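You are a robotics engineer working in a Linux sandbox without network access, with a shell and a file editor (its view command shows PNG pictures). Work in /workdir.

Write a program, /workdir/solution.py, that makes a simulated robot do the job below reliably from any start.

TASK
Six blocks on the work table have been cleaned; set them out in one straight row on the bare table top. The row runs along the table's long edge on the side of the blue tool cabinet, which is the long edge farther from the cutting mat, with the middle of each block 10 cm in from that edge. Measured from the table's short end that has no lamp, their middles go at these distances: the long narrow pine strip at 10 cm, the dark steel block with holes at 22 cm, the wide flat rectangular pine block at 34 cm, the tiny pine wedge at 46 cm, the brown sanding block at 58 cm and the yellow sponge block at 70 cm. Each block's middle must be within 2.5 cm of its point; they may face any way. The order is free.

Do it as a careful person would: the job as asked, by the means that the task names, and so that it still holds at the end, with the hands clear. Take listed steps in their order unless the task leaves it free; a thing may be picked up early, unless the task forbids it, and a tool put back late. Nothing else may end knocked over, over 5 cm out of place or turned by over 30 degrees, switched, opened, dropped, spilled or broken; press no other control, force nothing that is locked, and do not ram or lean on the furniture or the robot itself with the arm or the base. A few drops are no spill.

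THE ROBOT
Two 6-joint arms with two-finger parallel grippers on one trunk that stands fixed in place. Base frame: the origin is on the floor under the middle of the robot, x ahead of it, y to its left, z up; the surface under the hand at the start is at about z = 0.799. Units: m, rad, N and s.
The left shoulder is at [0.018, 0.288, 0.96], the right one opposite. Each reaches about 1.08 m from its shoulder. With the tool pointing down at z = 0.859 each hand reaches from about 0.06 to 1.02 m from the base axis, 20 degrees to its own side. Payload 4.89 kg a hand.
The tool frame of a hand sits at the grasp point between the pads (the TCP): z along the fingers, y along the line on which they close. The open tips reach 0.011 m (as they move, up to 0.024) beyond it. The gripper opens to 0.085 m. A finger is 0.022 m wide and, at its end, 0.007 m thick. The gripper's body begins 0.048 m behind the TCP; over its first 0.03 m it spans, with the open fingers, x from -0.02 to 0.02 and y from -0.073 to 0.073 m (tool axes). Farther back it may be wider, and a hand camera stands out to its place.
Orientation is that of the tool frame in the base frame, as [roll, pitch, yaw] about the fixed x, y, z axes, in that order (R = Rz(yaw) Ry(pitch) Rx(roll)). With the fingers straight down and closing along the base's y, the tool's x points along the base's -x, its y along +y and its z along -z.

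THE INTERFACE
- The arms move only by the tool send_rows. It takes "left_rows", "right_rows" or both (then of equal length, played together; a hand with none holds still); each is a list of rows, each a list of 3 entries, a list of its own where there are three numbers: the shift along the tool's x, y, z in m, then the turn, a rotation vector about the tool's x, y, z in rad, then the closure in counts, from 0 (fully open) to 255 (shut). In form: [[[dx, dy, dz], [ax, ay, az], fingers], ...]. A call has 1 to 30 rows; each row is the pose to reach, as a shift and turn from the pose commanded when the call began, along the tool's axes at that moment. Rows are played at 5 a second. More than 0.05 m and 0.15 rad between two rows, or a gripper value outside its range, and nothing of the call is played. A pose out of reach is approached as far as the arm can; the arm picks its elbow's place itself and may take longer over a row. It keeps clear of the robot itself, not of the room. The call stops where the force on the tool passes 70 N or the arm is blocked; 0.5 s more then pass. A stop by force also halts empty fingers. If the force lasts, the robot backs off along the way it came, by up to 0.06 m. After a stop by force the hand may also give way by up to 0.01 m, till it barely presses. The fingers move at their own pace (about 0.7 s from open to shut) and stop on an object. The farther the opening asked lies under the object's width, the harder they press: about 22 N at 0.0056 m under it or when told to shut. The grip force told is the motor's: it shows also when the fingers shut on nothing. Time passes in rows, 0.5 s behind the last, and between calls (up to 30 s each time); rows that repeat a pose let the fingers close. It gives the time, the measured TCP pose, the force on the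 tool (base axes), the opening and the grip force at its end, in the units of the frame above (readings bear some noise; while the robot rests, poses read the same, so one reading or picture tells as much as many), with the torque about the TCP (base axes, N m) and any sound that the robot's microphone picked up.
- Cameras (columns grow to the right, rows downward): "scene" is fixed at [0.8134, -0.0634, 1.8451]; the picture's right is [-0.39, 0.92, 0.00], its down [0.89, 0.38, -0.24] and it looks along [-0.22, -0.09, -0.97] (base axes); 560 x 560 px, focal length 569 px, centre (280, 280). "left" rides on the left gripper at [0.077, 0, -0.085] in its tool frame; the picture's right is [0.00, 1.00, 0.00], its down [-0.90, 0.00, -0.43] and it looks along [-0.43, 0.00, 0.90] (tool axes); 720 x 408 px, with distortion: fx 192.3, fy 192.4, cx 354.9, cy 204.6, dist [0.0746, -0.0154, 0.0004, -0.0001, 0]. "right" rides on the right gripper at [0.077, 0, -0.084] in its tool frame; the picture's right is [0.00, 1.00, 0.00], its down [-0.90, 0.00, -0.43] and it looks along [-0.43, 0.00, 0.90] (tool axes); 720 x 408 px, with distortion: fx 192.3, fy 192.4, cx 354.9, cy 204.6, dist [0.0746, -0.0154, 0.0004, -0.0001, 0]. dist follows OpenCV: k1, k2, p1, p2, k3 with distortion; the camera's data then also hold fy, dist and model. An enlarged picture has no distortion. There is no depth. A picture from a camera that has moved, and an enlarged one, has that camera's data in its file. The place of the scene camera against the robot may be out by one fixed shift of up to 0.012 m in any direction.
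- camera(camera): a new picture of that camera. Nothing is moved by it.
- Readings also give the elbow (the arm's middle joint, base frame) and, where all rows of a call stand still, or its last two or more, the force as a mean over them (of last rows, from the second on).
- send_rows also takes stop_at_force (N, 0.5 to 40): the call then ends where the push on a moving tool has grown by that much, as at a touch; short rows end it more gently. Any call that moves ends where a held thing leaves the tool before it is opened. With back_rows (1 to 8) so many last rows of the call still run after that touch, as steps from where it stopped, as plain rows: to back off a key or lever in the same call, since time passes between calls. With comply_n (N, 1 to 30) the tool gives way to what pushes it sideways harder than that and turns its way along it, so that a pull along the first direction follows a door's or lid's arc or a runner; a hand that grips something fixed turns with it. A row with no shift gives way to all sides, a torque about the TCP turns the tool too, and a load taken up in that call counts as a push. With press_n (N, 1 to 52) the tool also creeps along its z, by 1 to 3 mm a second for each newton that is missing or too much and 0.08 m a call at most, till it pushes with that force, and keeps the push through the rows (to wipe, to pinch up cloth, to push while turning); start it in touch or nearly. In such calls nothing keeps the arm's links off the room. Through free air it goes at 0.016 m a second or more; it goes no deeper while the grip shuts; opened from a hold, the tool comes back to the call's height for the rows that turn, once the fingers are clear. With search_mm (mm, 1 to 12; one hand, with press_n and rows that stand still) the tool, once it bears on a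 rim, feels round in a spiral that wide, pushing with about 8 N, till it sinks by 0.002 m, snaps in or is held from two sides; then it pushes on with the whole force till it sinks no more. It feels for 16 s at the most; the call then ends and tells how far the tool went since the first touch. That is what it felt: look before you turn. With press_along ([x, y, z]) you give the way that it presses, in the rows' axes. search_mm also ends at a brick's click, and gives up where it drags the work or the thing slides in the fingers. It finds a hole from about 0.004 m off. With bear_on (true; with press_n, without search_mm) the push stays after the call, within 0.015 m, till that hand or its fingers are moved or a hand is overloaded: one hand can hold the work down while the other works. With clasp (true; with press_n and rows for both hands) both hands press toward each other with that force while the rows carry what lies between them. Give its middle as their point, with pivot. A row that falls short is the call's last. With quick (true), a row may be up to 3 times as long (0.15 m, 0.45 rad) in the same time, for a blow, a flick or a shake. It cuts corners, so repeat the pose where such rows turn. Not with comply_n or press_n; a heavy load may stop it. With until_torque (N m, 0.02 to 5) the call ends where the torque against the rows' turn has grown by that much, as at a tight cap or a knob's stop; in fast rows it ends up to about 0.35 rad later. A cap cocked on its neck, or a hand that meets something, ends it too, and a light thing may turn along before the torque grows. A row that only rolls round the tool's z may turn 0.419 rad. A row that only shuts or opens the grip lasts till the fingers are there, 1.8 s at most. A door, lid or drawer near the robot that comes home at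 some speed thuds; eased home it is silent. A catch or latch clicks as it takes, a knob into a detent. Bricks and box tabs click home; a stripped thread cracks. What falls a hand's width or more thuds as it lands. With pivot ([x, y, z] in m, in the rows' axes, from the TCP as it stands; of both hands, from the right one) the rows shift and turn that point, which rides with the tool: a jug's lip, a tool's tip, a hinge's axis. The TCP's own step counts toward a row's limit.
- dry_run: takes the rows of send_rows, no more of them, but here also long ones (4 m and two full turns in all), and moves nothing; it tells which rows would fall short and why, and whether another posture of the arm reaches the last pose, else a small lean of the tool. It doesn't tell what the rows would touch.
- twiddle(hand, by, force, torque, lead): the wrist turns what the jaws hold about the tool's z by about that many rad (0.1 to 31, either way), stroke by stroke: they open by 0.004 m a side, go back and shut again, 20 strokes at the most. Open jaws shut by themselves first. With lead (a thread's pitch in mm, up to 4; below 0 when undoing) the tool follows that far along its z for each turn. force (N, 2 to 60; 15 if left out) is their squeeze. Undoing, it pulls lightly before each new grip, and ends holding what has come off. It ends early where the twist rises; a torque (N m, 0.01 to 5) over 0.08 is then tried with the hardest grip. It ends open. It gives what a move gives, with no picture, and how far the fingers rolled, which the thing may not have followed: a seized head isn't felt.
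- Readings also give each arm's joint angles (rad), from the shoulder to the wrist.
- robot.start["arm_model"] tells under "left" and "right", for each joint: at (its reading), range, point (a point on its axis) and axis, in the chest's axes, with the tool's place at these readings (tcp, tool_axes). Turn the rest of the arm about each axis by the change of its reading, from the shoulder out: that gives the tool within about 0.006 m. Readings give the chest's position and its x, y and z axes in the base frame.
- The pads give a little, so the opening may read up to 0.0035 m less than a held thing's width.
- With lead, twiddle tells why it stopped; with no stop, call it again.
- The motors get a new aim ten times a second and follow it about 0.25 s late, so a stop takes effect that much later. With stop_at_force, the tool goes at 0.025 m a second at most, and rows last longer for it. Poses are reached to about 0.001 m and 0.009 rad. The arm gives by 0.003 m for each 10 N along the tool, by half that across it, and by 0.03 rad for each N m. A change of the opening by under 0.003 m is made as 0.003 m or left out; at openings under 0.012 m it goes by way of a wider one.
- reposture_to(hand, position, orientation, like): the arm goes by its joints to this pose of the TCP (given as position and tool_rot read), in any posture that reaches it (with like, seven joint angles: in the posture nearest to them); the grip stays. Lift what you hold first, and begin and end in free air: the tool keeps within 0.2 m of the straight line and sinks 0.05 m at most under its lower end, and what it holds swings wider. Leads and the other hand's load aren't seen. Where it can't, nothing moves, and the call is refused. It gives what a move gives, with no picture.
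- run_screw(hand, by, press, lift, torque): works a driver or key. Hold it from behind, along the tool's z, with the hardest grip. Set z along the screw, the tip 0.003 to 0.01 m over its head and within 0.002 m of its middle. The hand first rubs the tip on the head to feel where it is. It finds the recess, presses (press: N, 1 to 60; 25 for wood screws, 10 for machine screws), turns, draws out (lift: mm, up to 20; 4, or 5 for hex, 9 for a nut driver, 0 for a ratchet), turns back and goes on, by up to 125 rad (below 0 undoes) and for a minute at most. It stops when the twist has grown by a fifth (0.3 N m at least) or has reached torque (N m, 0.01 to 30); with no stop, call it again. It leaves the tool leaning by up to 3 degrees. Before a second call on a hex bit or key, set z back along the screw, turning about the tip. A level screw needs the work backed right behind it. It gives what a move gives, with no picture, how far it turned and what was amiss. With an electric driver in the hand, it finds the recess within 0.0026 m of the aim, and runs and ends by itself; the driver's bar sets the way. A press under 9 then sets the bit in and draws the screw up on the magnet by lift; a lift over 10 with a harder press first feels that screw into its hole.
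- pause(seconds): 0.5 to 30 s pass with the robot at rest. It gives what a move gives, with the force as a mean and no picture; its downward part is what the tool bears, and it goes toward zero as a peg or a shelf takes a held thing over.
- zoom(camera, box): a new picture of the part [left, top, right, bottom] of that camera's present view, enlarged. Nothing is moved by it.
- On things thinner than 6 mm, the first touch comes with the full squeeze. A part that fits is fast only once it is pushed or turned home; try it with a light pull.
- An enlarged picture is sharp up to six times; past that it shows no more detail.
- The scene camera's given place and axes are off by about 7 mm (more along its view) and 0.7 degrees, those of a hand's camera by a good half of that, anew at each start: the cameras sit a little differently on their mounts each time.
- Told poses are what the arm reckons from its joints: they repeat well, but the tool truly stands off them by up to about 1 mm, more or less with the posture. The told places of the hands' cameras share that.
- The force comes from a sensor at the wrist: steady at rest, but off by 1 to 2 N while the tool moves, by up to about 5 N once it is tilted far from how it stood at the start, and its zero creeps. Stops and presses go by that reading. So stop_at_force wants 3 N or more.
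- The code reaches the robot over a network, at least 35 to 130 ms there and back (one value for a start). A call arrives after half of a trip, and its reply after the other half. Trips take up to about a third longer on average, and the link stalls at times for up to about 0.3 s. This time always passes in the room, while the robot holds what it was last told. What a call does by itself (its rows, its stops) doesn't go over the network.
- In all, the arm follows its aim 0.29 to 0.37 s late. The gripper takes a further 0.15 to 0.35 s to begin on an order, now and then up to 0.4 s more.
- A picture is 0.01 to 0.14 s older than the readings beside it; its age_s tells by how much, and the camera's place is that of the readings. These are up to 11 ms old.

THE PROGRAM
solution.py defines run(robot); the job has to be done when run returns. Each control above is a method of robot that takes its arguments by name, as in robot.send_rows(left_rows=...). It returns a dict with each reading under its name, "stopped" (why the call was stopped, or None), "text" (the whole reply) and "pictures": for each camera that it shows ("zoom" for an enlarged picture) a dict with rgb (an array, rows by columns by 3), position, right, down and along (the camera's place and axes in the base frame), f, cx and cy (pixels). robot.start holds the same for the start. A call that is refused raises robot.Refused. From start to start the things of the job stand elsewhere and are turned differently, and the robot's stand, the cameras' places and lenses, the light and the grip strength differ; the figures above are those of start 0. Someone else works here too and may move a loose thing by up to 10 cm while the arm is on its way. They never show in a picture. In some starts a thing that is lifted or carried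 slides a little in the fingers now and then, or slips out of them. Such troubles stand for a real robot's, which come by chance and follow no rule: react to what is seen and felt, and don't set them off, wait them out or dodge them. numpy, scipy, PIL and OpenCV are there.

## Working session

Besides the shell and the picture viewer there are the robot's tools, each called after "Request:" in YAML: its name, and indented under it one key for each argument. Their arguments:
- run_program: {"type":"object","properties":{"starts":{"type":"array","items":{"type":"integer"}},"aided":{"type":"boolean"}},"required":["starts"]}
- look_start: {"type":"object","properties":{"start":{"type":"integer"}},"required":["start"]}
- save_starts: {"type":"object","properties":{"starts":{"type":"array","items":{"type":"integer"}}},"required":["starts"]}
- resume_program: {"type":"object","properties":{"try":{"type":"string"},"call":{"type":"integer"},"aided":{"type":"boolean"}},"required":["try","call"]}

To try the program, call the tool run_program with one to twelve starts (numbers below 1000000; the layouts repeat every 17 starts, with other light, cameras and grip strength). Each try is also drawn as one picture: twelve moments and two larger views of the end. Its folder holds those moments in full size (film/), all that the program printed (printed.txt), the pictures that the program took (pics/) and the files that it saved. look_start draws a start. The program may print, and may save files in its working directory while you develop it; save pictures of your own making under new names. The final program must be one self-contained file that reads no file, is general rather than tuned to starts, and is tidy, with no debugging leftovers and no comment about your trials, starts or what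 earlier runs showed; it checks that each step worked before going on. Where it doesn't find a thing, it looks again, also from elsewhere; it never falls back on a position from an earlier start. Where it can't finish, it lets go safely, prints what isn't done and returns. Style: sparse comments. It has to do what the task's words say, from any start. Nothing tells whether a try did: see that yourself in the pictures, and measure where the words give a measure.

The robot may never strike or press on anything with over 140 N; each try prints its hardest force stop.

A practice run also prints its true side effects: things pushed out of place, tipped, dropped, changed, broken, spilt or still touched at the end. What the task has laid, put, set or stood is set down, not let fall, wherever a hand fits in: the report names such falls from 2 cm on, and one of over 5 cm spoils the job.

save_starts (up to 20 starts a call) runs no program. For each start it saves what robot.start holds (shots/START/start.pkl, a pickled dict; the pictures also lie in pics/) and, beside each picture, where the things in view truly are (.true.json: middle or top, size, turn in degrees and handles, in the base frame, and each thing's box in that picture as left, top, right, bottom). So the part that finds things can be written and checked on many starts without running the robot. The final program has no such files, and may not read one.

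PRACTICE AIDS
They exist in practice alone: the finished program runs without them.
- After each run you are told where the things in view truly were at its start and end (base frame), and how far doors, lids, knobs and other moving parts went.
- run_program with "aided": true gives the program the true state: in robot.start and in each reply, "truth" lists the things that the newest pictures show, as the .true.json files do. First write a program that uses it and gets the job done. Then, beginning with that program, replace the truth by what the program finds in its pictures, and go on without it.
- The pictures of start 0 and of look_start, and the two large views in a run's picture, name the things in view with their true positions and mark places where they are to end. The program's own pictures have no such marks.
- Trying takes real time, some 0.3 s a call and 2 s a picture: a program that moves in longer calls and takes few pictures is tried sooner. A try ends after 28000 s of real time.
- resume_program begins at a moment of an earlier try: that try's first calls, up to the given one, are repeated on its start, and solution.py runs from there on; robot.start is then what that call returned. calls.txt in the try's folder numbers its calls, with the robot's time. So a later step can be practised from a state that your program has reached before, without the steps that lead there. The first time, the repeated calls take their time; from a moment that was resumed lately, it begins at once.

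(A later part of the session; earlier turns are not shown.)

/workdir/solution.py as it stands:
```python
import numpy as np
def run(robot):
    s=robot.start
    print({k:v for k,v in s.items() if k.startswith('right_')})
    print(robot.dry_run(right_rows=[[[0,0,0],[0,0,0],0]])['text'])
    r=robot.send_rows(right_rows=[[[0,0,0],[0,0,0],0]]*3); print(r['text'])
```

```bash
cd /workdir; ls; ls dev; cat dev/build.sh; wc -l dev/p_*.py; cat dev/p_geom.py dev/p_arm.py
```

```text
__pycache__
dev
pics
runs
shots
solution.py
start0
R.pkl
a.png
build.sh
cal.py
lib.py
m0.png
m1.png
mont.py
p_aided.py
p_arm.py
p_geom.py
p_job.py
p_log.py
p_mess.py
p_plan.py
p_see.py
p_view.py
score.py
t1.py
t10.py
t11.py
t12.py
t13.py
t14.py
t15.py
t2.py
t3.py
t4.py
t5.py
t6.py
t7.py
t8.py
t9.py
util.py
#!/bin/bash
cd /workdir/dev
python - "$@" <<'PY'
import sys
parts=['geom','arm','plan','view','see','job']
s='\n\n\n'.join(open(f'p_{p}.py').read().strip('\n') for p in parts)+'\n'
for extra in sys.argv[1:]: s+=open(f'p_{extra}.py').read()
open('../solution.py','w').write(s)
PY
python -m py_compile ../solution.py && wc -l ../solution.py
   71 dev/p_aided.py
  127 dev/p_arm.py
  122 dev/p_geom.py
  236 dev/p_job.py
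   60 dev/p_log.py
   30 dev/p_mess.py
  117 dev/p_plan.py
  244 dev/p_see.py
  108 dev/p_view.py
 1115 total
"""Set six blocks out in a row along the work table's edge."""
from dataclasses import dataclass, field, replace
from itertools import combinations, product

import cv2
import numpy as np
from scipy.optimize import least_squares
from scipy.spatial.transform import Rotation

NOMINAL_TOP = 0.799
TABLE_LENGTH, TABLE_WIDTH = 1.72, 0.85
ROW_INSET = 0.10
ROW = {"strip": 0.10, "steel": 0.22, "blank": 0.34, "wedge": 0.46, "sanding": 0.58, "sponge": 0.70}
HANDS = ("left", "right")
FULL_OPENING = 0.085
UP = np.array([0.0, 0.0, 1.0])


class Trouble(Exception):
    """The job can't go on."""


def wrap(angle):
    return (angle + np.pi) % (2 * np.pi) - np.pi


def turn2(angle):
    c, s = np.cos(angle), np.sin(angle)
    return np.array([[c, -s], [s, c]])


def lift(xy, z):
    xy = np.asarray(xy, float)
    return np.concatenate([xy, np.full(xy.shape[:-1] + (1,), z)], axis=-1)


def rectangle(length, width):
    return np.array([[-1, -1], [1, -1], [1, 1], [-1, 1]]) * [length / 2, width / 2]


def normals(outline):
    sides = np.roll(outline, -1, axis=0) - outline
    return sides[:, ::-1] * [1, -1] / np.linalg.norm(sides, axis=1, keepdims=True)


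def outside(outline, xy):
    """Signed distance of points from a convex, anticlockwise outline."""
    n = normals(outline)
    return (xy @ n.T - (n * outline).sum(1)).max(-1)


@dataclass(frozen=True, eq=False)
class Body:
    """A convex solid on the table: its foot, and its crest at some height if that is smaller."""
    name: str
    foot: np.ndarray
    height: float
    crest: np.ndarray = None
    xy: np.ndarray = (0.0, 0.0)
    yaw: float = 0.0

    @property
    def outline(self):
        return self.foot @ turn2(self.yaw).T + self.xy

    @property
    def top_outline(self):
        return self.outline if self.crest is None else self.crest @ turn2(self.yaw).T + self.xy

    def at(self, xy, yaw):
        return replace(self, xy=np.array(xy, float), yaw=float(yaw))

    def underside(self):
        corners = self.outline
        steps = np.linspace(0, 1, 10, endpoint=False)[:, None, None]
        rim = (corners + steps * (np.roll(corners, -1, axis=0) - corners)).reshape(-1, 2)
        return lift(np.concatenate([self.xy + k * (rim - self.xy) for k in (1, 0.6, 0.2)]), 0.0)


def toppled_wedge(side, height, ridge):
    return Body("wedge", rectangle(side, 0.019), height, rectangle(0.0002, 0.019) + [ridge, 0])


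# Each block as it normally stands, then as it may lie after a fall; in the order of search.
MODELS = {
    "sponge": [Body("sponge", rectangle(0.064, 0.046), 0.027)],
    "steel": [Body("steel", rectangle(0.076, 0.0254), 0.051), Body("steel", rectangle(0.076, 0.051), 0.0254)],
    "sanding": [Body("sanding", rectangle(0.110, 0.062), 0.030)],
    "blank": [Body("blank", rectangle(0.110, 0.075), 0.019)],
    "strip": [Body("strip", rectangle(0.140, 0.045), 0.019)],
    "wedge": [Body("wedge", np.array([[-0.0145, -0.0095], [0.0145, -0.0095], [0.0053, 0.0095]]), 0.019),
              toppled_wedge(0.029, 0.019, 0.0053), toppled_wedge(0.0275, 0.020, 0.0076),
              toppled_wedge(0.021, 0.0262, 0.002)],
}


def clearance(points, obstacles):
    gaps = [np.maximum(outside(o.outline, points[:, :2]), points[:, 2] - o.height).min() for o in obstacles]
    return min(gaps, default=1.0)


@dataclass(frozen=True)
class Table:
    """The corner where the row starts; the axes run along the row's edge and in from it."""
    corner: np.ndarray
    axes: np.ndarray

    @property
    def yaw(self):
        return np.arctan2(self.axes[0, 1], self.axes[0, 0])

    def place(self, uv):
        return self.corner + np.asarray(uv) @ self.axes

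    def goal(self, name):
        return self.place([ROW[name], ROW_INSET])

    def inset(self, xy):
        uv = (xy - self.corner) @ self.axes.T
        return np.minimum(uv, [TABLE_LENGTH, TABLE_WIDTH] - uv).min(-1)


# ---------------------------------------------------------------- arms

@dataclass(frozen=True, eq=False)
class Pose:
    """Tool pose: fingers down, turned by yaw, then tilted about the closing line."""
    p: np.ndarray
    yaw: float = 0.0
    tilt: float = 0.0

    @property
    def axes(self):
        c, s, ct, st = np.cos(self.yaw), np.sin(self.yaw), np.cos(self.tilt), np.sin(self.tilt)
        return np.array([[-c * ct, -s, -c * st], [-s * ct, c, -s * st], [st, 0.0, -ct]])

    def raised(self, dz):
        return replace(self, p=self.p + dz * UP)

    def toward(self, other, k):
        return Pose(self.p + k * (other.p - self.p), self.yaw + k * (other.yaw - self.yaw),
                    self.tilt + k * (other.tilt - self.tilt))


def tip_reach(opening):
    """How far the finger tips, which swing on an arc, stand beyond the TCP."""
    return np.sqrt(0.05715 ** 2 - (opening / 2 - 0.0059) ** 2) - 0.0328


def finger_points(pose, opening):
    """Points on the hull of each finger, in the base frame."""
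    points = [[[x, side * (opening / 2 + k * thick), tip_reach(opening) - back]
               for back, thick in ((0, 0.007), (0.012, 0.008), (0.024, 0.012), (0.038, 0.020), (0.055, 0.032))
               for x in (-0.011, 0, 0.011) for k in (0, 1)] for side in (-1, 1)]
    return pose.p + np.array(points) @ pose.axes.T


# Palm, wrist and camera, in the tool frame.
HAND_HULL = np.array([[x, y, -0.048] for x in (-0.02, 0.02) for y in np.linspace(-0.073, 0.073, 9)]
                     + [[x, y, -0.078] for x in (-0.042, 0.042) for y in (-0.04, -0.02, 0, 0.02, 0.04)]
                     + [[x, y, -0.062] for x in (0.055, 0.08, 0.105) for y in (-0.025, 0, 0.025)])


def gripper_points(pose, opening):
    return np.vstack([*finger_points(pose, opening), pose.p + HAND_HULL @ pose.axes.T])


class Arm:
    MAX_STRETCH, MIN_STRETCH, MAX_ROLL, WRIST_LINK = 0.808, 0.17, 2.9, 0.1

    def __init__(self, rig, hand):
        self.rig, self.hand = rig, hand
        self.side = 1 if hand == "left" else -1
        self.opening = FULL_OPENING
        self.home = Pose(np.array([0.40, 0.52 * self.side, 1.08]))
        model = rig.reading["arm_model"][hand]
        points, axes = np.array(model["point"]), np.array(model["axis"])
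        self.base = points[0] + rig.reading["chest position"]
        self.offset = (points[5] - points[0]) @ axes[1]
        self.hand_length = np.linalg.norm(np.cross(np.array(model["tcp"]) - points[5], axes[5]))

    def read(self, key):
        return self.rig.reading[f"{self.hand}_{key}"]

    def posture(self, pose):
        """Heading of the arm's plane, distance from shoulder to wrist, and roll of the last joint."""
        axes = pose.axes
        centre = pose.p - self.hand_length * axes[:, 2] - self.base
        radius = max(np.hypot(centre[0], centre[1]), abs(self.offset))
        heading = np.arctan2(centre[1], centre[0]) - np.arcsin(self.offset / radius)
        across = np.array([-np.sin(heading), np.cos(heading), 0.0])
        ahead = np.cross(axes[:, 2], across)
        ahead /= np.linalg.norm(ahead)
        stretch = np.linalg.norm(centre - self.offset * across - self.WRIST_LINK * ahead)
        return heading, stretch, np.arctan2(ahead @ axes[:, 1], -ahead @ axes[:, 0])

    def unwound(self, pose):
        """The same pose with the yaw that lies within the last joint's range."""
        heading = self.posture(pose)[0]
        return replace(pose, yaw=heading + wrap(pose.yaw - heading))

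    def reaches(self, pose):
        heading, stretch, roll = self.posture(pose)
        return (self.MIN_STRETCH < stretch < self.MAX_STRETCH and abs(roll) < self.MAX_ROLL
                and abs(pose.yaw - heading) < self.MAX_ROLL)

    def frame(self):
        return np.array(self.read("position")), Rotation.from_euler("xyz", self.read("tool_rot")).as_matrix()

    def pose(self):
        p, axes = self.frame()
        return self.unwound(Pose(p, np.arctan2(-axes[0, 1], axes[1, 1]), np.arctan2(axes[2, 0], -axes[2, 2])))

    def send(self, rows, **options):
        counts = int(np.clip(round((FULL_OPENING - self.opening) * 3000), 0, 255))
        rows = [[shift.tolist(), turn.tolist(), counts] for shift, turn in rows]
        return not self.rig.call("send_rows", **{f"{self.hand}_rows": rows}, **options)["stopped"]

    def move(self, *waypoints, step=0.04, **options):
        """Go through the waypoints with a gentle start and end. True if the last one is reached."""
        path = [self.pose(), *waypoints]
        spans = [max(np.linalg.norm(b.p - a.p) / step, np.hypot(b.yaw - a.yaw, b.tilt - a.tilt) / 0.13, 1e-3)
                 for a, b in zip(path, path[1:])]
        poses = []
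        for a, b, span in zip(path, path[1:], spans):
            pace = np.convolve(np.ones(int(np.ceil(span))), [0.25, 0.5, 0.25])
            poses += [a.toward(b, k) for k in np.cumsum(pace) / pace.sum()]
        for part in np.array_split(np.array(poses), -(-len(poses) // 20)):
            p, axes = self.frame()
            rows = [((q.p - p) @ axes, Rotation.from_matrix(axes.T @ q.axes).as_rotvec()) for q in part]
            if not self.send(rows, **options):
                return False
        return np.linalg.norm(self.frame()[0] - path[-1].p) < 0.008

    def grip(self, opening):
        self.opening = min(opening, FULL_OPENING)
        self.send(np.zeros((1, 2, 3)))

    def park(self):
        if np.linalg.norm(self.frame()[0] - self.home.p) > 0.02 and not self.move(self.home):
            raise Trouble(f"the {self.hand} arm can't be parked")

    def viewpoint(self, point):
        """A pose from which the hand's camera looks at the point from close by, or None."""
        yaw = np.arctan2(*(point - self.base)[1::-1])
        poses = [Pose(point - 0.15 * Pose(point, yaw, tilt).axes[:, 2], yaw, tilt) for tilt in (0.0, -0.3, -0.6)]
        return next(filter(self.reaches, poses), None)
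```

```bash
cd /workdir; cat dev/p_plan.py dev/p_view.py
```

```text
# ---------------------------------------------------------------- planning

HOVER = 0.085
TILTS = (0.0, 0.15, -0.15, 0.3, -0.3, 0.45, -0.45, 0.6, 0.75)


@dataclass(frozen=True, eq=False)
class Plan:
    cost: float
    arm: Arm
    block: Body
    width: float
    opening: float
    pick: Pose
    placed: Body = None
    place: Pose = None


def grips(block):
    """Ways to close the jaws on a block: middle between the pads, tool yaw, width and a cost."""
    corners = block.outline
    ways = []
    for n, a, b in zip(normals(corners), corners, np.roll(corners, -1, axis=0)):
        depth = (a - corners) @ n
        width, length = depth.max(), np.linalg.norm(b - a)
        if width > FULL_OPENING - 0.008 or ((a - block.top_outline) @ n).min() > 0.001:
            continue
        middle = corners[depth > width - 0.001].mean(0) + n * width / 2
        yaw = np.arctan2(-n[0], n[1])
        ways.append((middle, yaw, width, width / length))
        if len(corners) == 3:
            ways.append((middle, yaw + np.pi, width, width / length))
        elif length > 0.10:
            ways += [(middle + slide * (b - a) / length, yaw, width, width / length + 70 * abs(slide))
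                     for slide in (-0.028, -0.014, 0.014, 0.028)]
    return ways


def crowding(gap):
    return 6 * max(0.0, 1 - gap / 0.015) ** 2


def straining(arm, pose):
    _, stretch, roll = arm.posture(pose)
    return 12 * max(0.0, stretch - 0.76) + 10 * max(0.0, 0.28 - stretch) + 0.1 * abs(roll)


class Planner:
    def __init__(self, arms, table, top):
        self.arms, self.table, self.top = arms, table, top
        self.failed = []

    def hand_gap(self, pose, opening, obstacles):
        points = gripper_points(pose, opening) - self.top * UP
        return clearance(points, obstacles) if points[-len(HAND_HULL):, 2].min() > 0.012 else -1.0

    def picks(self, block, obstacles):
        near = [o for o in obstacles if outside(o.outline, block.xy) < 0.22]
        tip_heights = {max(0.004, block.height - 0.036), max(0.004, block.height - 0.024)}
        for (middle, yaw, width, cost), tip_height, tilt, arm in product(grips(block), tip_heights, TILTS, self.arms):
            tip = tip_reach(width - 0.003)
            pad = tip - min(block.height - tip_height, 0.036) / 2
            z = self.top + tip_height + tip * np.cos(tilt) + 0.011 * abs(np.sin(tilt))
            xy = middle + pad * np.sin(tilt) * np.array([np.cos(yaw), np.sin(yaw)])
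            pose = arm.unwound(Pose(lift(xy, z), yaw, tilt))
            if not (arm.reaches(pose) and arm.reaches(pose.raised(HOVER))):
                continue
            openings = [min(width + spare, FULL_OPENING) for spare in (0.024, 0.016, 0.010, 0.007)]
            gap, opening = max((min(self.hand_gap(pose, o, near), 1.5 * (o - width)), o) for o in openings)
            if gap > 0.001:
                cost += 4 * abs(tilt) + 20 * tip_height + crowding(gap) + straining(arm, pose)
                cost += 2 * sum(np.linalg.norm(q.p - pose.p) + 0.05 * abs(q.yaw - pose.yaw) < 0.012 for q in self.failed)
                yield Plan(cost, arm, block, width, opening, pose)

    def best(self, block, spots, obstacles):
        """The cheapest way to bring a block to one of the spots, given as (xy, cost), or None."""
        targets = []
        for (xy, cost), quarter in product(spots, range(4)):
            placed = block.at(xy, self.table.yaw + quarter * np.pi / 2)
            near = [o for o in obstacles if outside(o.outline, xy) < 0.22]
            gap = clearance(placed.underside(), near)
            if gap > 0.005:
                targets.append((placed, near, cost + crowding(gap - 0.005) + 0.5 * (quarter % 2 == 0)))
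        best = None
        for pick in sorted(self.picks(block, obstacles), key=lambda plan: plan.cost):
            for placed, near, cost in targets:
                if best and pick.cost + cost >= best.cost:
                    continue
                turn = placed.yaw - block.yaw
                xy = placed.xy + turn2(turn) @ (pick.pick.p[:2] - block.xy)
                pose = pick.arm.unwound(Pose(lift(xy, pick.pick.p[2]), pick.pick.yaw + turn, pick.pick.tilt))
                if not all(pick.arm.reaches(q) and pick.arm.reaches(q.raised(HOVER))
                           for q in (pose, pick.pick.toward(pose, 0.5))):
                    continue
                gap = self.hand_gap(pose, min(pick.width + 0.014, FULL_OPENING), near)
                cost += pick.cost + crowding(gap) + straining(pick.arm, pose) + 0.2 * abs(pose.yaw - pick.pick.yaw)
                if gap > 0.003 and (best is None or cost < best.cost):
                    best = replace(pick, cost=cost, placed=placed, place=pose)
        return best

    def route(self, plan, obstacles):
        """Waypoints that carry the block round the other things, or else over them."""
        start, end = plan.pick, plan.place
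        held = (plan.block.underside() + self.top * UP - start.p) @ start.axes
        way = end.p - start.p
        aside = np.cross(UP, way) / max(np.linalg.norm(way), 1e-6)
        for height, detour in product((0.02, 0.035, 0.048, 0.07), (0, 0.05, -0.05, 0.1, -0.1, 0.16, -0.16)):
            via = start.toward(end, 0.5)
            path = [q.raised(height) for q in (start, replace(via, p=via.p + detour * aside), end)]
            poses = [a.toward(b, k) for a, b in zip(path, path[1:]) for k in np.linspace(0, 1, 16)]
            points = np.concatenate([np.vstack([q.p + held @ q.axes.T, gripper_points(q, plan.width)]) for q in poses])
            if (all(plan.arm.reaches(q) for q in poses) and self.table.inset(path[1].p[:2]) > 0.05
                    and clearance(points - self.top * UP, obstacles) > 0.012):
                return path if detour else path[::2]
        return [start.raised(0.095), end.raised(0.095)]


# ---------------------------------------------------------------- cameras

class View:
    """An undistorted picture, with the camera's place corrected by the error of its mount."""

    def __init__(self, picture, camera, mount):
        self.picture, self.camera = picture, camera
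        self.log = np.log(picture["rgb"].astype(np.float32) + 8)
        self.clear = np.ones(self.log.shape[:2], np.uint8)
        self.f, self.centre = picture["f"], np.array([picture["cx"], picture["cy"]]) - 0.5
        self.correct(mount)

    def correct(self, mount):
        told = np.column_stack([self.picture[key] for key in ("right", "down", "along")])
        self.position = self.picture["position"] + told @ mount[:3]
        self.axes = told @ Rotation.from_rotvec(mount[3:]).as_matrix()

    def project(self, points):
        local = (points - self.position) @ self.axes
        return self.centre + self.f * local[..., :2] / np.maximum(local[..., 2:], 1e-3)

    def ground(self, pixels, z):
        rays = lift((pixels - self.centre) / self.f, 1.0) @ self.axes.T
        return self.position[:2] + rays[..., :2] * (z - self.position[2]) / rays[..., 2:]

    def hide(self, points):
        hull = cv2.convexHull(np.clip(self.project(points), -5000, 5000).astype(np.int32))
        cv2.fillConvexPoly(self.clear, hull, 0)

    def sample(self, points, image=None):
        """The image at a 2-D array of points, and which of them are in sight."""
        pixels = np.clip(self.project(points), -9, 9999).astype(np.float32)
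        values = cv2.remap(self.log if image is None else image, pixels, None, cv2.INTER_LINEAR,
                           borderMode=cv2.BORDER_REPLICATE)
        return values, cv2.remap(self.clear, pixels, None, cv2.INTER_NEAREST) > 0

    def pixel_size(self, point):
        return np.linalg.norm(point - self.position) / self.f


def grid(centre, half, step):
    span = np.arange(-half, half + step / 2, step)
    return centre + np.dstack(np.meshgrid(span, span))


def blur(image, sigma):
    return cv2.GaussianBlur(image, (0, 0), sigma)


def grain(view, points):
    """The wood grain seen from above, evened out in contrast."""
    values, seen = view.sample(points, view.log.mean(2))
    detail = blur(values, 1) - blur(values, 3)
    return detail / np.sqrt(blur(detail ** 2, 5) + 2e-5) * seen, seen


def grain_matches(first, second, reach, half=24):
    """Pixels of the first grain picture, and how far the same spot lies shifted in the second."""
    both = cv2.erode((first[1] & second[1]).astype(np.uint8), np.ones((2 * half, 2 * half)))
    rim = half + reach
    found = []
    for y, x in product(range(rim, len(both) - rim, half), repeat=2):
        if not both[y, x]:
            continue
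        fit = cv2.matchTemplate(second[0][y - rim:y + rim, x - rim:x + rim],
                                first[0][y - half:y + half, x - half:x + half], cv2.TM_CCOEFF_NORMED)
        _, peak, _, (i, j) = cv2.minMaxLoc(fit)
        if peak < 0.45 or not (0 < i < 2 * reach and 0 < j < 2 * reach):
            continue
        fine = [(a - c) / (2 * (a - 2 * b + c) - 1e-9) for a, b, c in (fit[j, i - 1:i + 2], fit[j - 1:j + 2, i])]
        fit[max(j - 4, 0):j + 5, max(i - 4, 0):i + 5] = 0
        if fit.max() < peak - 0.05:
            found.append([y, x, i - reach + fine[0], j - reach + fine[1]])
    found = np.array(found).reshape(-1, 4)
    return tuple(found[:, :2].T.astype(int)), found[:, 2:]


def calibrate(views, centre):
    """The cameras' mount errors and the table's height that make all views of the grain agree, or None."""
    cameras = ("scene",) + HANDS
    spread = np.r_[[0.012] * 6, ([0.004] * 3 + [0.007] * 3) * 2, 0.008]
    state, pairs = np.zeros(19), []

    def misfit(state):
        for view in views:
            view.correct(state[6 * cameras.index(view.camera):][:6])
        z = NOMINAL_TOP + state[18]
        return 1000 * np.concatenate([a.ground(p, z) - b.ground(q, z) for a, p, b, q in pairs])

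    def softened(state, scale):
        errors = misfit(state).ravel()
        return np.r_[np.sign(errors) * scale * np.sqrt(np.log1p((errors / scale) ** 2)), 2 * state / spread]

    for reach, scales in ((48, (8, 2)), (8, (1.5,))):
        points = lift(grid(centre, 0.36, 0.001), NOMINAL_TOP + state[18])
        pairs = []
        for (a, grain_a), (b, grain_b) in combinations([(view, grain(view, points)) for view in views], 2):
            where, shift = grain_matches(grain_a, grain_b, reach)
            pairs.append((a, a.project(points[where]), b, b.project(points[where] + lift(shift / 1000, 0.0))))
        if min(sum(len(p) for a, p, b, _ in pairs if name in (a.camera, b.camera)) for name in cameras) < 30:
            return None
        for scale in scales:
            state = least_squares(softened, state, x_scale=spread, args=(scale,)).x
        if np.median(np.linalg.norm(misfit(state), axis=1)) > 3:
            return None
    return dict(zip(cameras, state[:18].reshape(3, 6))), NOMINAL_TOP + state[18]
```

```bash
cd /workdir; cat dev/p_see.py
```

```text
# ---------------------------------------------------------------- finding things

def ramp(values, zero, one):
    return np.clip((values - zero) / (one - zero), 0, 1)


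def channels(colour):
    """Brightness, red against green and green against blue of log colours."""
    return colour.mean(-1), colour[..., 0] - colour[..., 1], colour[..., 1] - colour[..., 2]


def bare_wood(colour, seen):
    """How brightness, warmth and tint differ from the bare top. The tint stays the same in any light or shadow."""
    light, warm, yellow = channels(colour)
    rows, columns = np.indices(light.shape) / len(light)
    terms = np.dstack([np.ones_like(light), light, warm, rows, columns])
    red = colour[..., 0]
    wood = seen & (red > np.percentile(red[seen], 85) - 0.45)
    tint = yellow - 0.6 * warm
    tint -= np.median(tint[wood])
    for tolerance in (0.035, 0.03, 0.025):
        fit = wood & (np.abs(tint) < tolerance)
        tint = yellow - terms @ np.linalg.lstsq(terms[fit][::3], yellow[fit][::3], rcond=None)[0]
    return light - np.median(light[fit]), warm - np.median(warm[fit]), tint.astype(np.float32)


def opened(mask, size):
    return cv2.morphologyEx(mask.astype(np.uint8), cv2.MORPH_OPEN, np.ones((size, size), np.uint8))


def largest_outline(mask):
    outlines = cv2.findContours(mask, cv2.RETR_EXTERNAL, cv2.CHAIN_APPROX_NONE)[0]
    return max(outlines, key=cv2.contourArea, default=np.zeros((0, 1, 2), int))[:, 0]


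def find_table(view, top):
    """The table's corner on the robot's end and away from the cutting mat, or None."""
    xy = grid(np.array([0.75, 0.0]), 0.85, 0.004)
    colour, seen = view.sample(lift(xy, top), blur(view.log, 0.8))
    light, warm, tint = bare_wood(colour, seen)
    wood = largest_outline(opened(seen & (light > -0.75) & (warm > -0.25) & (np.abs(tint) < 0.1), 3))
    if len(wood) < 100:
        return None
    within = cv2.fillConvexPoly(np.zeros(seen.shape, np.uint8), cv2.convexHull(wood), 1) > 0
    mat = xy[tuple(largest_outline(opened(seen & within & (warm < -0.45) & (tint > -0.15), 5)).T[::-1])]
    rim = tuple(wood.T[::-1])
    real = cv2.erode(seen.astype(np.uint8), np.ones((7, 7)))[rim] > 0
    if real.sum() < 100 or len(mat) < 30:
        return None
    inward = np.array([turn2(angle)[:, 0] for angle in np.radians(np.arange(0, 360, 0.5))])
    depth = xy[rim] @ inward.T
    offsets = np.percentile(depth, 0.5, axis=0)
    lengths = (np.abs(depth[real] - offsets - 0.003) < 0.006).sum(0)
    corners = []
    for i, j in [(i, (i + k) % 720) for i in range(720) for k in (180, -180)]:
        axes = inward[[i, j]]
        along, across = (mat @ axes.T - offsets[[i, j]]).min(0)
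        if min(lengths[[i, j]]) > 25 and along > across > TABLE_WIDTH / 4 and offsets[[i, j]] @ offsets[[i, j]] < 1:
            corners.append((lengths[i] + lengths[j], Table(offsets[[i, j]] @ axes, axes)))
    return sharpen_table([view], max(corners, key=lambda c: c[0])[1], top) if corners else None


def sharpen_table(views, table, top):
    """Move the two edges onto the steps in brightness; None if they don't show there."""
    along, across = np.arange(0.02, 0.8, 0.004), np.arange(-0.025, 0.04, 0.0005)
    terms, steps = [], []
    for view, axis in product(views, (0, 1)):
        uv = np.dstack(np.meshgrid(across, along))[..., ::1 - 2 * axis]
        red, seen = view.sample(lift(table.place(uv), top), np.exp(view.log[..., 0]))
        rise = np.gradient(blur(red, 2), axis=1)
        good = seen.all(1) & (red[:, -1] > 1.5 * red[:, 0])
        terms += [[axis == 0, axis == 1, (2 * axis - 1) * s] for s in along[good]]
        steps += across[rise[good].argmax(1)].tolist()
    terms = np.reshape(terms, (-1, 3))
    if terms[:, :2].sum(0).min() < 20:
        return None
    fit = least_squares(lambda x: terms @ x - steps, np.zeros(3), loss="cauchy", f_scale=0.001)
    if np.median(np.abs(fit.fun)) > 0.003:
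        return None
    return Table(table.place(fit.x[:2]), turn2(fit.x[2]).T @ table.axes)


@dataclass(frozen=True, order=True)
class Match:
    quality: float = 0.0
    body: Body = field(default=None, compare=False)

    def agrees(self, other):
        return self.body.name == other.name and np.linalg.norm(self.body.xy - other.xy) < 0.012


class Chart:
    """A view redrawn from above round a point, with a map of each block's material."""

    def __init__(self, view, table, top, centre, half, step):
        self.view, self.top, self.centre, self.step = view, top, centre, step
        self.level = top + 0.015
        self.xy = grid(centre, half, step)
        self.fine = view.pixel_size(lift(centre, top))
        colour, self.seen = view.sample(lift(self.xy, self.level), blur(view.log, max(0.5 * step / self.fine, 0.5)))
        self.seen &= table.inset(view.ground(view.project(lift(self.xy, self.level)), top)) > 0.002
        light, warm, tint = bare_wood(colour, self.seen)
        wood = self.seen & (np.abs(tint) < 0.04) & (warm > -0.3) & (light > -0.7)
        light, warm, tint = (image - self.background(image, wood) for image in (light, warm, tint))
        mat = ramp(self.smooth(warm, 0.002), -0.4, -0.52)
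        pale = ramp(0.35 * np.clip(light, 0, 0.12) - tint, 0.01, 0.1)
        pine = pale * ramp(tint, -0.18, -0.13) * ramp(light, -0.45, -0.2) * ramp(warm, -0.28, -0.2)
        brown = ramp(np.abs(self.smooth(tint, 0.003)), 0.09, 0.055) * ramp(self.smooth(light, 0.002), 0.2, 0.1)
        speckle = self.speckle(light, wood) * brown * (1 - mat) * self.seen
        materials = {
            "sponge": ramp(tint, 0.08, 0.16),
            "steel": np.maximum(ramp(tint + 0.4 * warm, -0.13, -0.19), ramp(light, -0.8, -1.1)) * ramp(warm, 0.2, 0.1),
            "sanding": ramp(speckle / max(self.smooth(speckle, 0.012).max(), 4.5), 0.28, 0.65),
            "blank": pine, "strip": pine, "wedge": pine,
        }
        self.materials = {name: np.float32(image * (1 - mat) * self.seen) for name, image in materials.items()}
        self.grey = np.maximum(materials["steel"], mat)

    def background(self, image, wood):
        cell = round(0.01 / self.step)
        coarse = np.pad(np.where(wood, image, np.inf)[::cell, ::cell], 9, constant_values=np.inf)
        windows = np.lib.stride_tricks.sliding_window_view(coarse, (19, 19))
        windows = np.sort(windows.reshape(*windows.shape[:2], -1))
        median = np.take_along_axis(windows, np.isfinite(windows).sum(-1, keepdims=True) // 2, -1)[..., 0]
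        return blur(cv2.resize(np.float32(np.nan_to_num(median, posinf=0.0)), image.shape[::-1]), cell)

    def speckle(self, light, wood):
        """Fine roughness in every direction, as a multiple of the bare top's."""
        lag = round(0.002 / self.step)
        roughness = [np.abs(2 * light - np.roll(light, shift, (0, 1)) - np.roll(light, -shift, (0, 1)))
                     for shift in lag * np.array([[1, 0], [0, 1], [1, 1], [1, -1]])]
        least = np.min([cv2.medianBlur(np.uint8(np.clip(1000 * r, 0, 255)), 6 * lag + 1) for r in roughness], axis=0)
        return least / max(np.median(least[wood]), 6)

    def smooth(self, image, metres):
        return blur(image.astype(np.float32), metres / self.step)

    def silhouette(self, body, origin, shape, grow=0.0, sides=True):
        corners = lift(body.top_outline, self.top + body.height)
        if sides or body.crest is not None:
            corners = np.vstack([corners, lift(body.outline, self.top)])
        cells = (self.view.ground(self.view.project(corners), self.level) - origin) / self.step
        mask = np.zeros(shape, np.uint8)
        cv2.fillConvexPoly(mask, cv2.convexHull(np.round(cells * 16).astype(np.int32)), 1, shift=4)
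        size = 2 * round(grow / self.step) + 1
        return cv2.dilate(mask, cv2.getStructuringElement(cv2.MORPH_ELLIPSE, (size, size))) > 0

    def seeds(self, name, count):
        """Middles of the patches of a block's material that have about its size, the clearest first."""
        material = self.materials[name]
        size = np.sqrt(cv2.contourArea(np.float32(MODELS[name][0].foot)))
        blobs = self.smooth(material, 0.3 * size) - self.smooth(material, 0.8 * size)
        for _ in range(count):
            _, strength, _, cell = cv2.minMaxLoc(blobs)
            if strength > 0.05:
                cv2.circle(blobs, cell, int(size / self.step), 0, -1)
                yield self.xy[cell[::-1]]

    def matches(self, name):
        """Places where the block's silhouette fits its material and its edges show."""
        spots = [self.centre] + [xy for xy in self.seeds(name, 2) if np.linalg.norm(xy - self.centre) > 0.008]
        for xy, (index, model) in product(spots, enumerate(MODELS[name])):
            fit, body = self.lay(model, xy)
            if fit > 0.35:
                body, edges = self.sharpen(body)
                yield Match(fit * edges - 0.06 * (index > 0), body)

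    def lay(self, model, xy):
        """Lay the model where it covers most of its material and has least of it around. The unseen counts against."""
        radius = np.linalg.norm(model.foot, axis=1).max()
        reach, half = int(0.7 * radius / self.step) + 2, int((radius + 0.7 * model.height + 0.01) / self.step)
        doubt = np.float32(np.maximum(~self.seen, 0.4 * self.grey * (model.name == "wedge")))
        material, unseen = (cv2.getRectSubPix(image, (2 * (reach + half) + 1,) * 2, (xy - self.xy[0, 0]) / self.step)
                            for image in (self.materials[model.name], doubt))
        window = xy - half * self.step, (2 * half + 1,) * 2
        best = (0.0, 1.0, None)
        for yaw in np.radians(np.arange(0, 360, 10) if model.name == "wedge" else np.arange(0, 180, 5)):
            body = model.at(xy, yaw)
            inner, ring = self.silhouette(body, *window), self.silhouette(body, *window, 0.008)
            ring = np.float32(ring & ~inner) / np.sum(ring & ~inner, dtype=np.float32)
            face = self.silhouette(body, *window, sides=False)
            weights = np.float32(inner + 6.0 * face) / np.sum(inner + 6.0 * face, dtype=np.float32)
            fits = cv2.matchTemplate(material, weights - ring, cv2.TM_CCORR) - cv2.matchTemplate(unseen, ring, cv2.TM_CCORR)
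            _, fit, _, cell = cv2.minMaxLoc(fits)
            if fit > best[0]:
                level = np.percentile(material[cell[1]:, cell[0]:][:len(inner), :len(inner)][inner], 75)
                best = (fit, level, model.at(xy + (np.array(cell) - reach) * self.step, yaw))
        return best[0] / max(best[1], 0.5), best[2]

    def sharpen(self, body):
        """Fit the body's visible level edges to the picture; also gives how well they show, from 0 to 1."""
        faint = body.name == "sanding"
        for reach, turn in [(0.002, 0.003)] if faint else [(0.004, 0.0045), (0.002, 0.0015)]:
            across = np.linspace(-2.5 * reach, 2.5 * reach, 101)
            turn /= np.linalg.norm(body.foot, axis=1).max()
            shifts = np.linspace(-1, 1, 25)
            moves = np.stack(np.meshgrid(shifts * reach, shifts * reach, shifts[::2] * turn), -1).reshape(-1, 3)
            total, most = np.zeros(len(moves)), 1e-9
            for a, b, n, z, weight in self.edges(body):
                points = np.linspace(a, b, 24)[:, None] + across[:, None] * n
                colour, seen = self.view.sample(lift(points, z))
                if seen[:, 30:70].mean() < 0.9:
                    continue
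                light, warm, yellow = channels(colour.mean(0))
                rough = 2 * faint * colour.mean(-1).std(0)
                profile = np.column_stack([light, 3 * (yellow - 0.6 * warm), warm, rough]).astype(np.float32)
                spacing = across[1] - across[0]
                width = max(self.fine, reach / 8) / spacing
                profile = cv2.GaussianBlur(profile, (1, 0), 0, sigmaY=0.6 * width)
                step = np.linalg.norm(np.gradient(profile, axis=0), axis=1) * 3 * width
                lever = (a + b) / 2 - body.xy
                offsets = moves @ [n[0], n[1], lever[0] * n[1] - lever[1] * n[0]]
                total += weight * np.interp(offsets, across, step / (step + 0.1))
                most += weight
            move = moves[total.argmax()]
            body = body.at(body.xy + move[:2], body.yaw + move[2])
        return body, min(1.0, total.max() / most / 0.6)

    def edges(self, body):
        """Pieces of the level edges that face the camera: ends, outward normal, height and weight."""
        camera = self.view.position
        foot, crest = body.outline, body.top_outline
        cuts = np.linspace(0.1, 0.9, 3 if body.name == "wedge" else 4)
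        for i, n in enumerate(normals(foot)):
            facing = (camera[:2] - foot[i]) @ n * body.height + (camera[2] - self.top) * (foot[i] - crest[i]) @ n
            for corners, z, weight in ((crest, body.height, 1.0), (foot, 0.0, 0.6 * (facing > 0))):
                a, b = corners[i], corners[(i + 1) % len(foot)]
                if weight and np.linalg.norm(b - a) > 0.005:
                    for k0, k1 in zip(cuts, cuts[1:]):
                        yield a + k0 * (b - a), a + k1 * (b - a), n, self.top + z, weight

    def take(self, body):
        covered = self.silhouette(body, self.xy[0, 0], self.seen.shape, 0.003)
        for material in self.materials.values():
            material[covered] = 0

    def clutter(self):
        """Whatever else stands on the table and has not been taken as a block."""
        mask = opened(np.max([self.materials[name] for name in ("steel", "sponge", "blank")], axis=0) > 0.6, 5)
        hulls = [cv2.convexHull(c) for c in cv2.findContours(mask, cv2.RETR_EXTERNAL, cv2.CHAIN_APPROX_SIMPLE)[0]]
        return [Body("clutter", self.xy[0, 0] + self.step * hull[:, 0], 0.025) for hull in hulls
                if cv2.contourArea(hull) * self.step ** 2 > 5e-4]
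```

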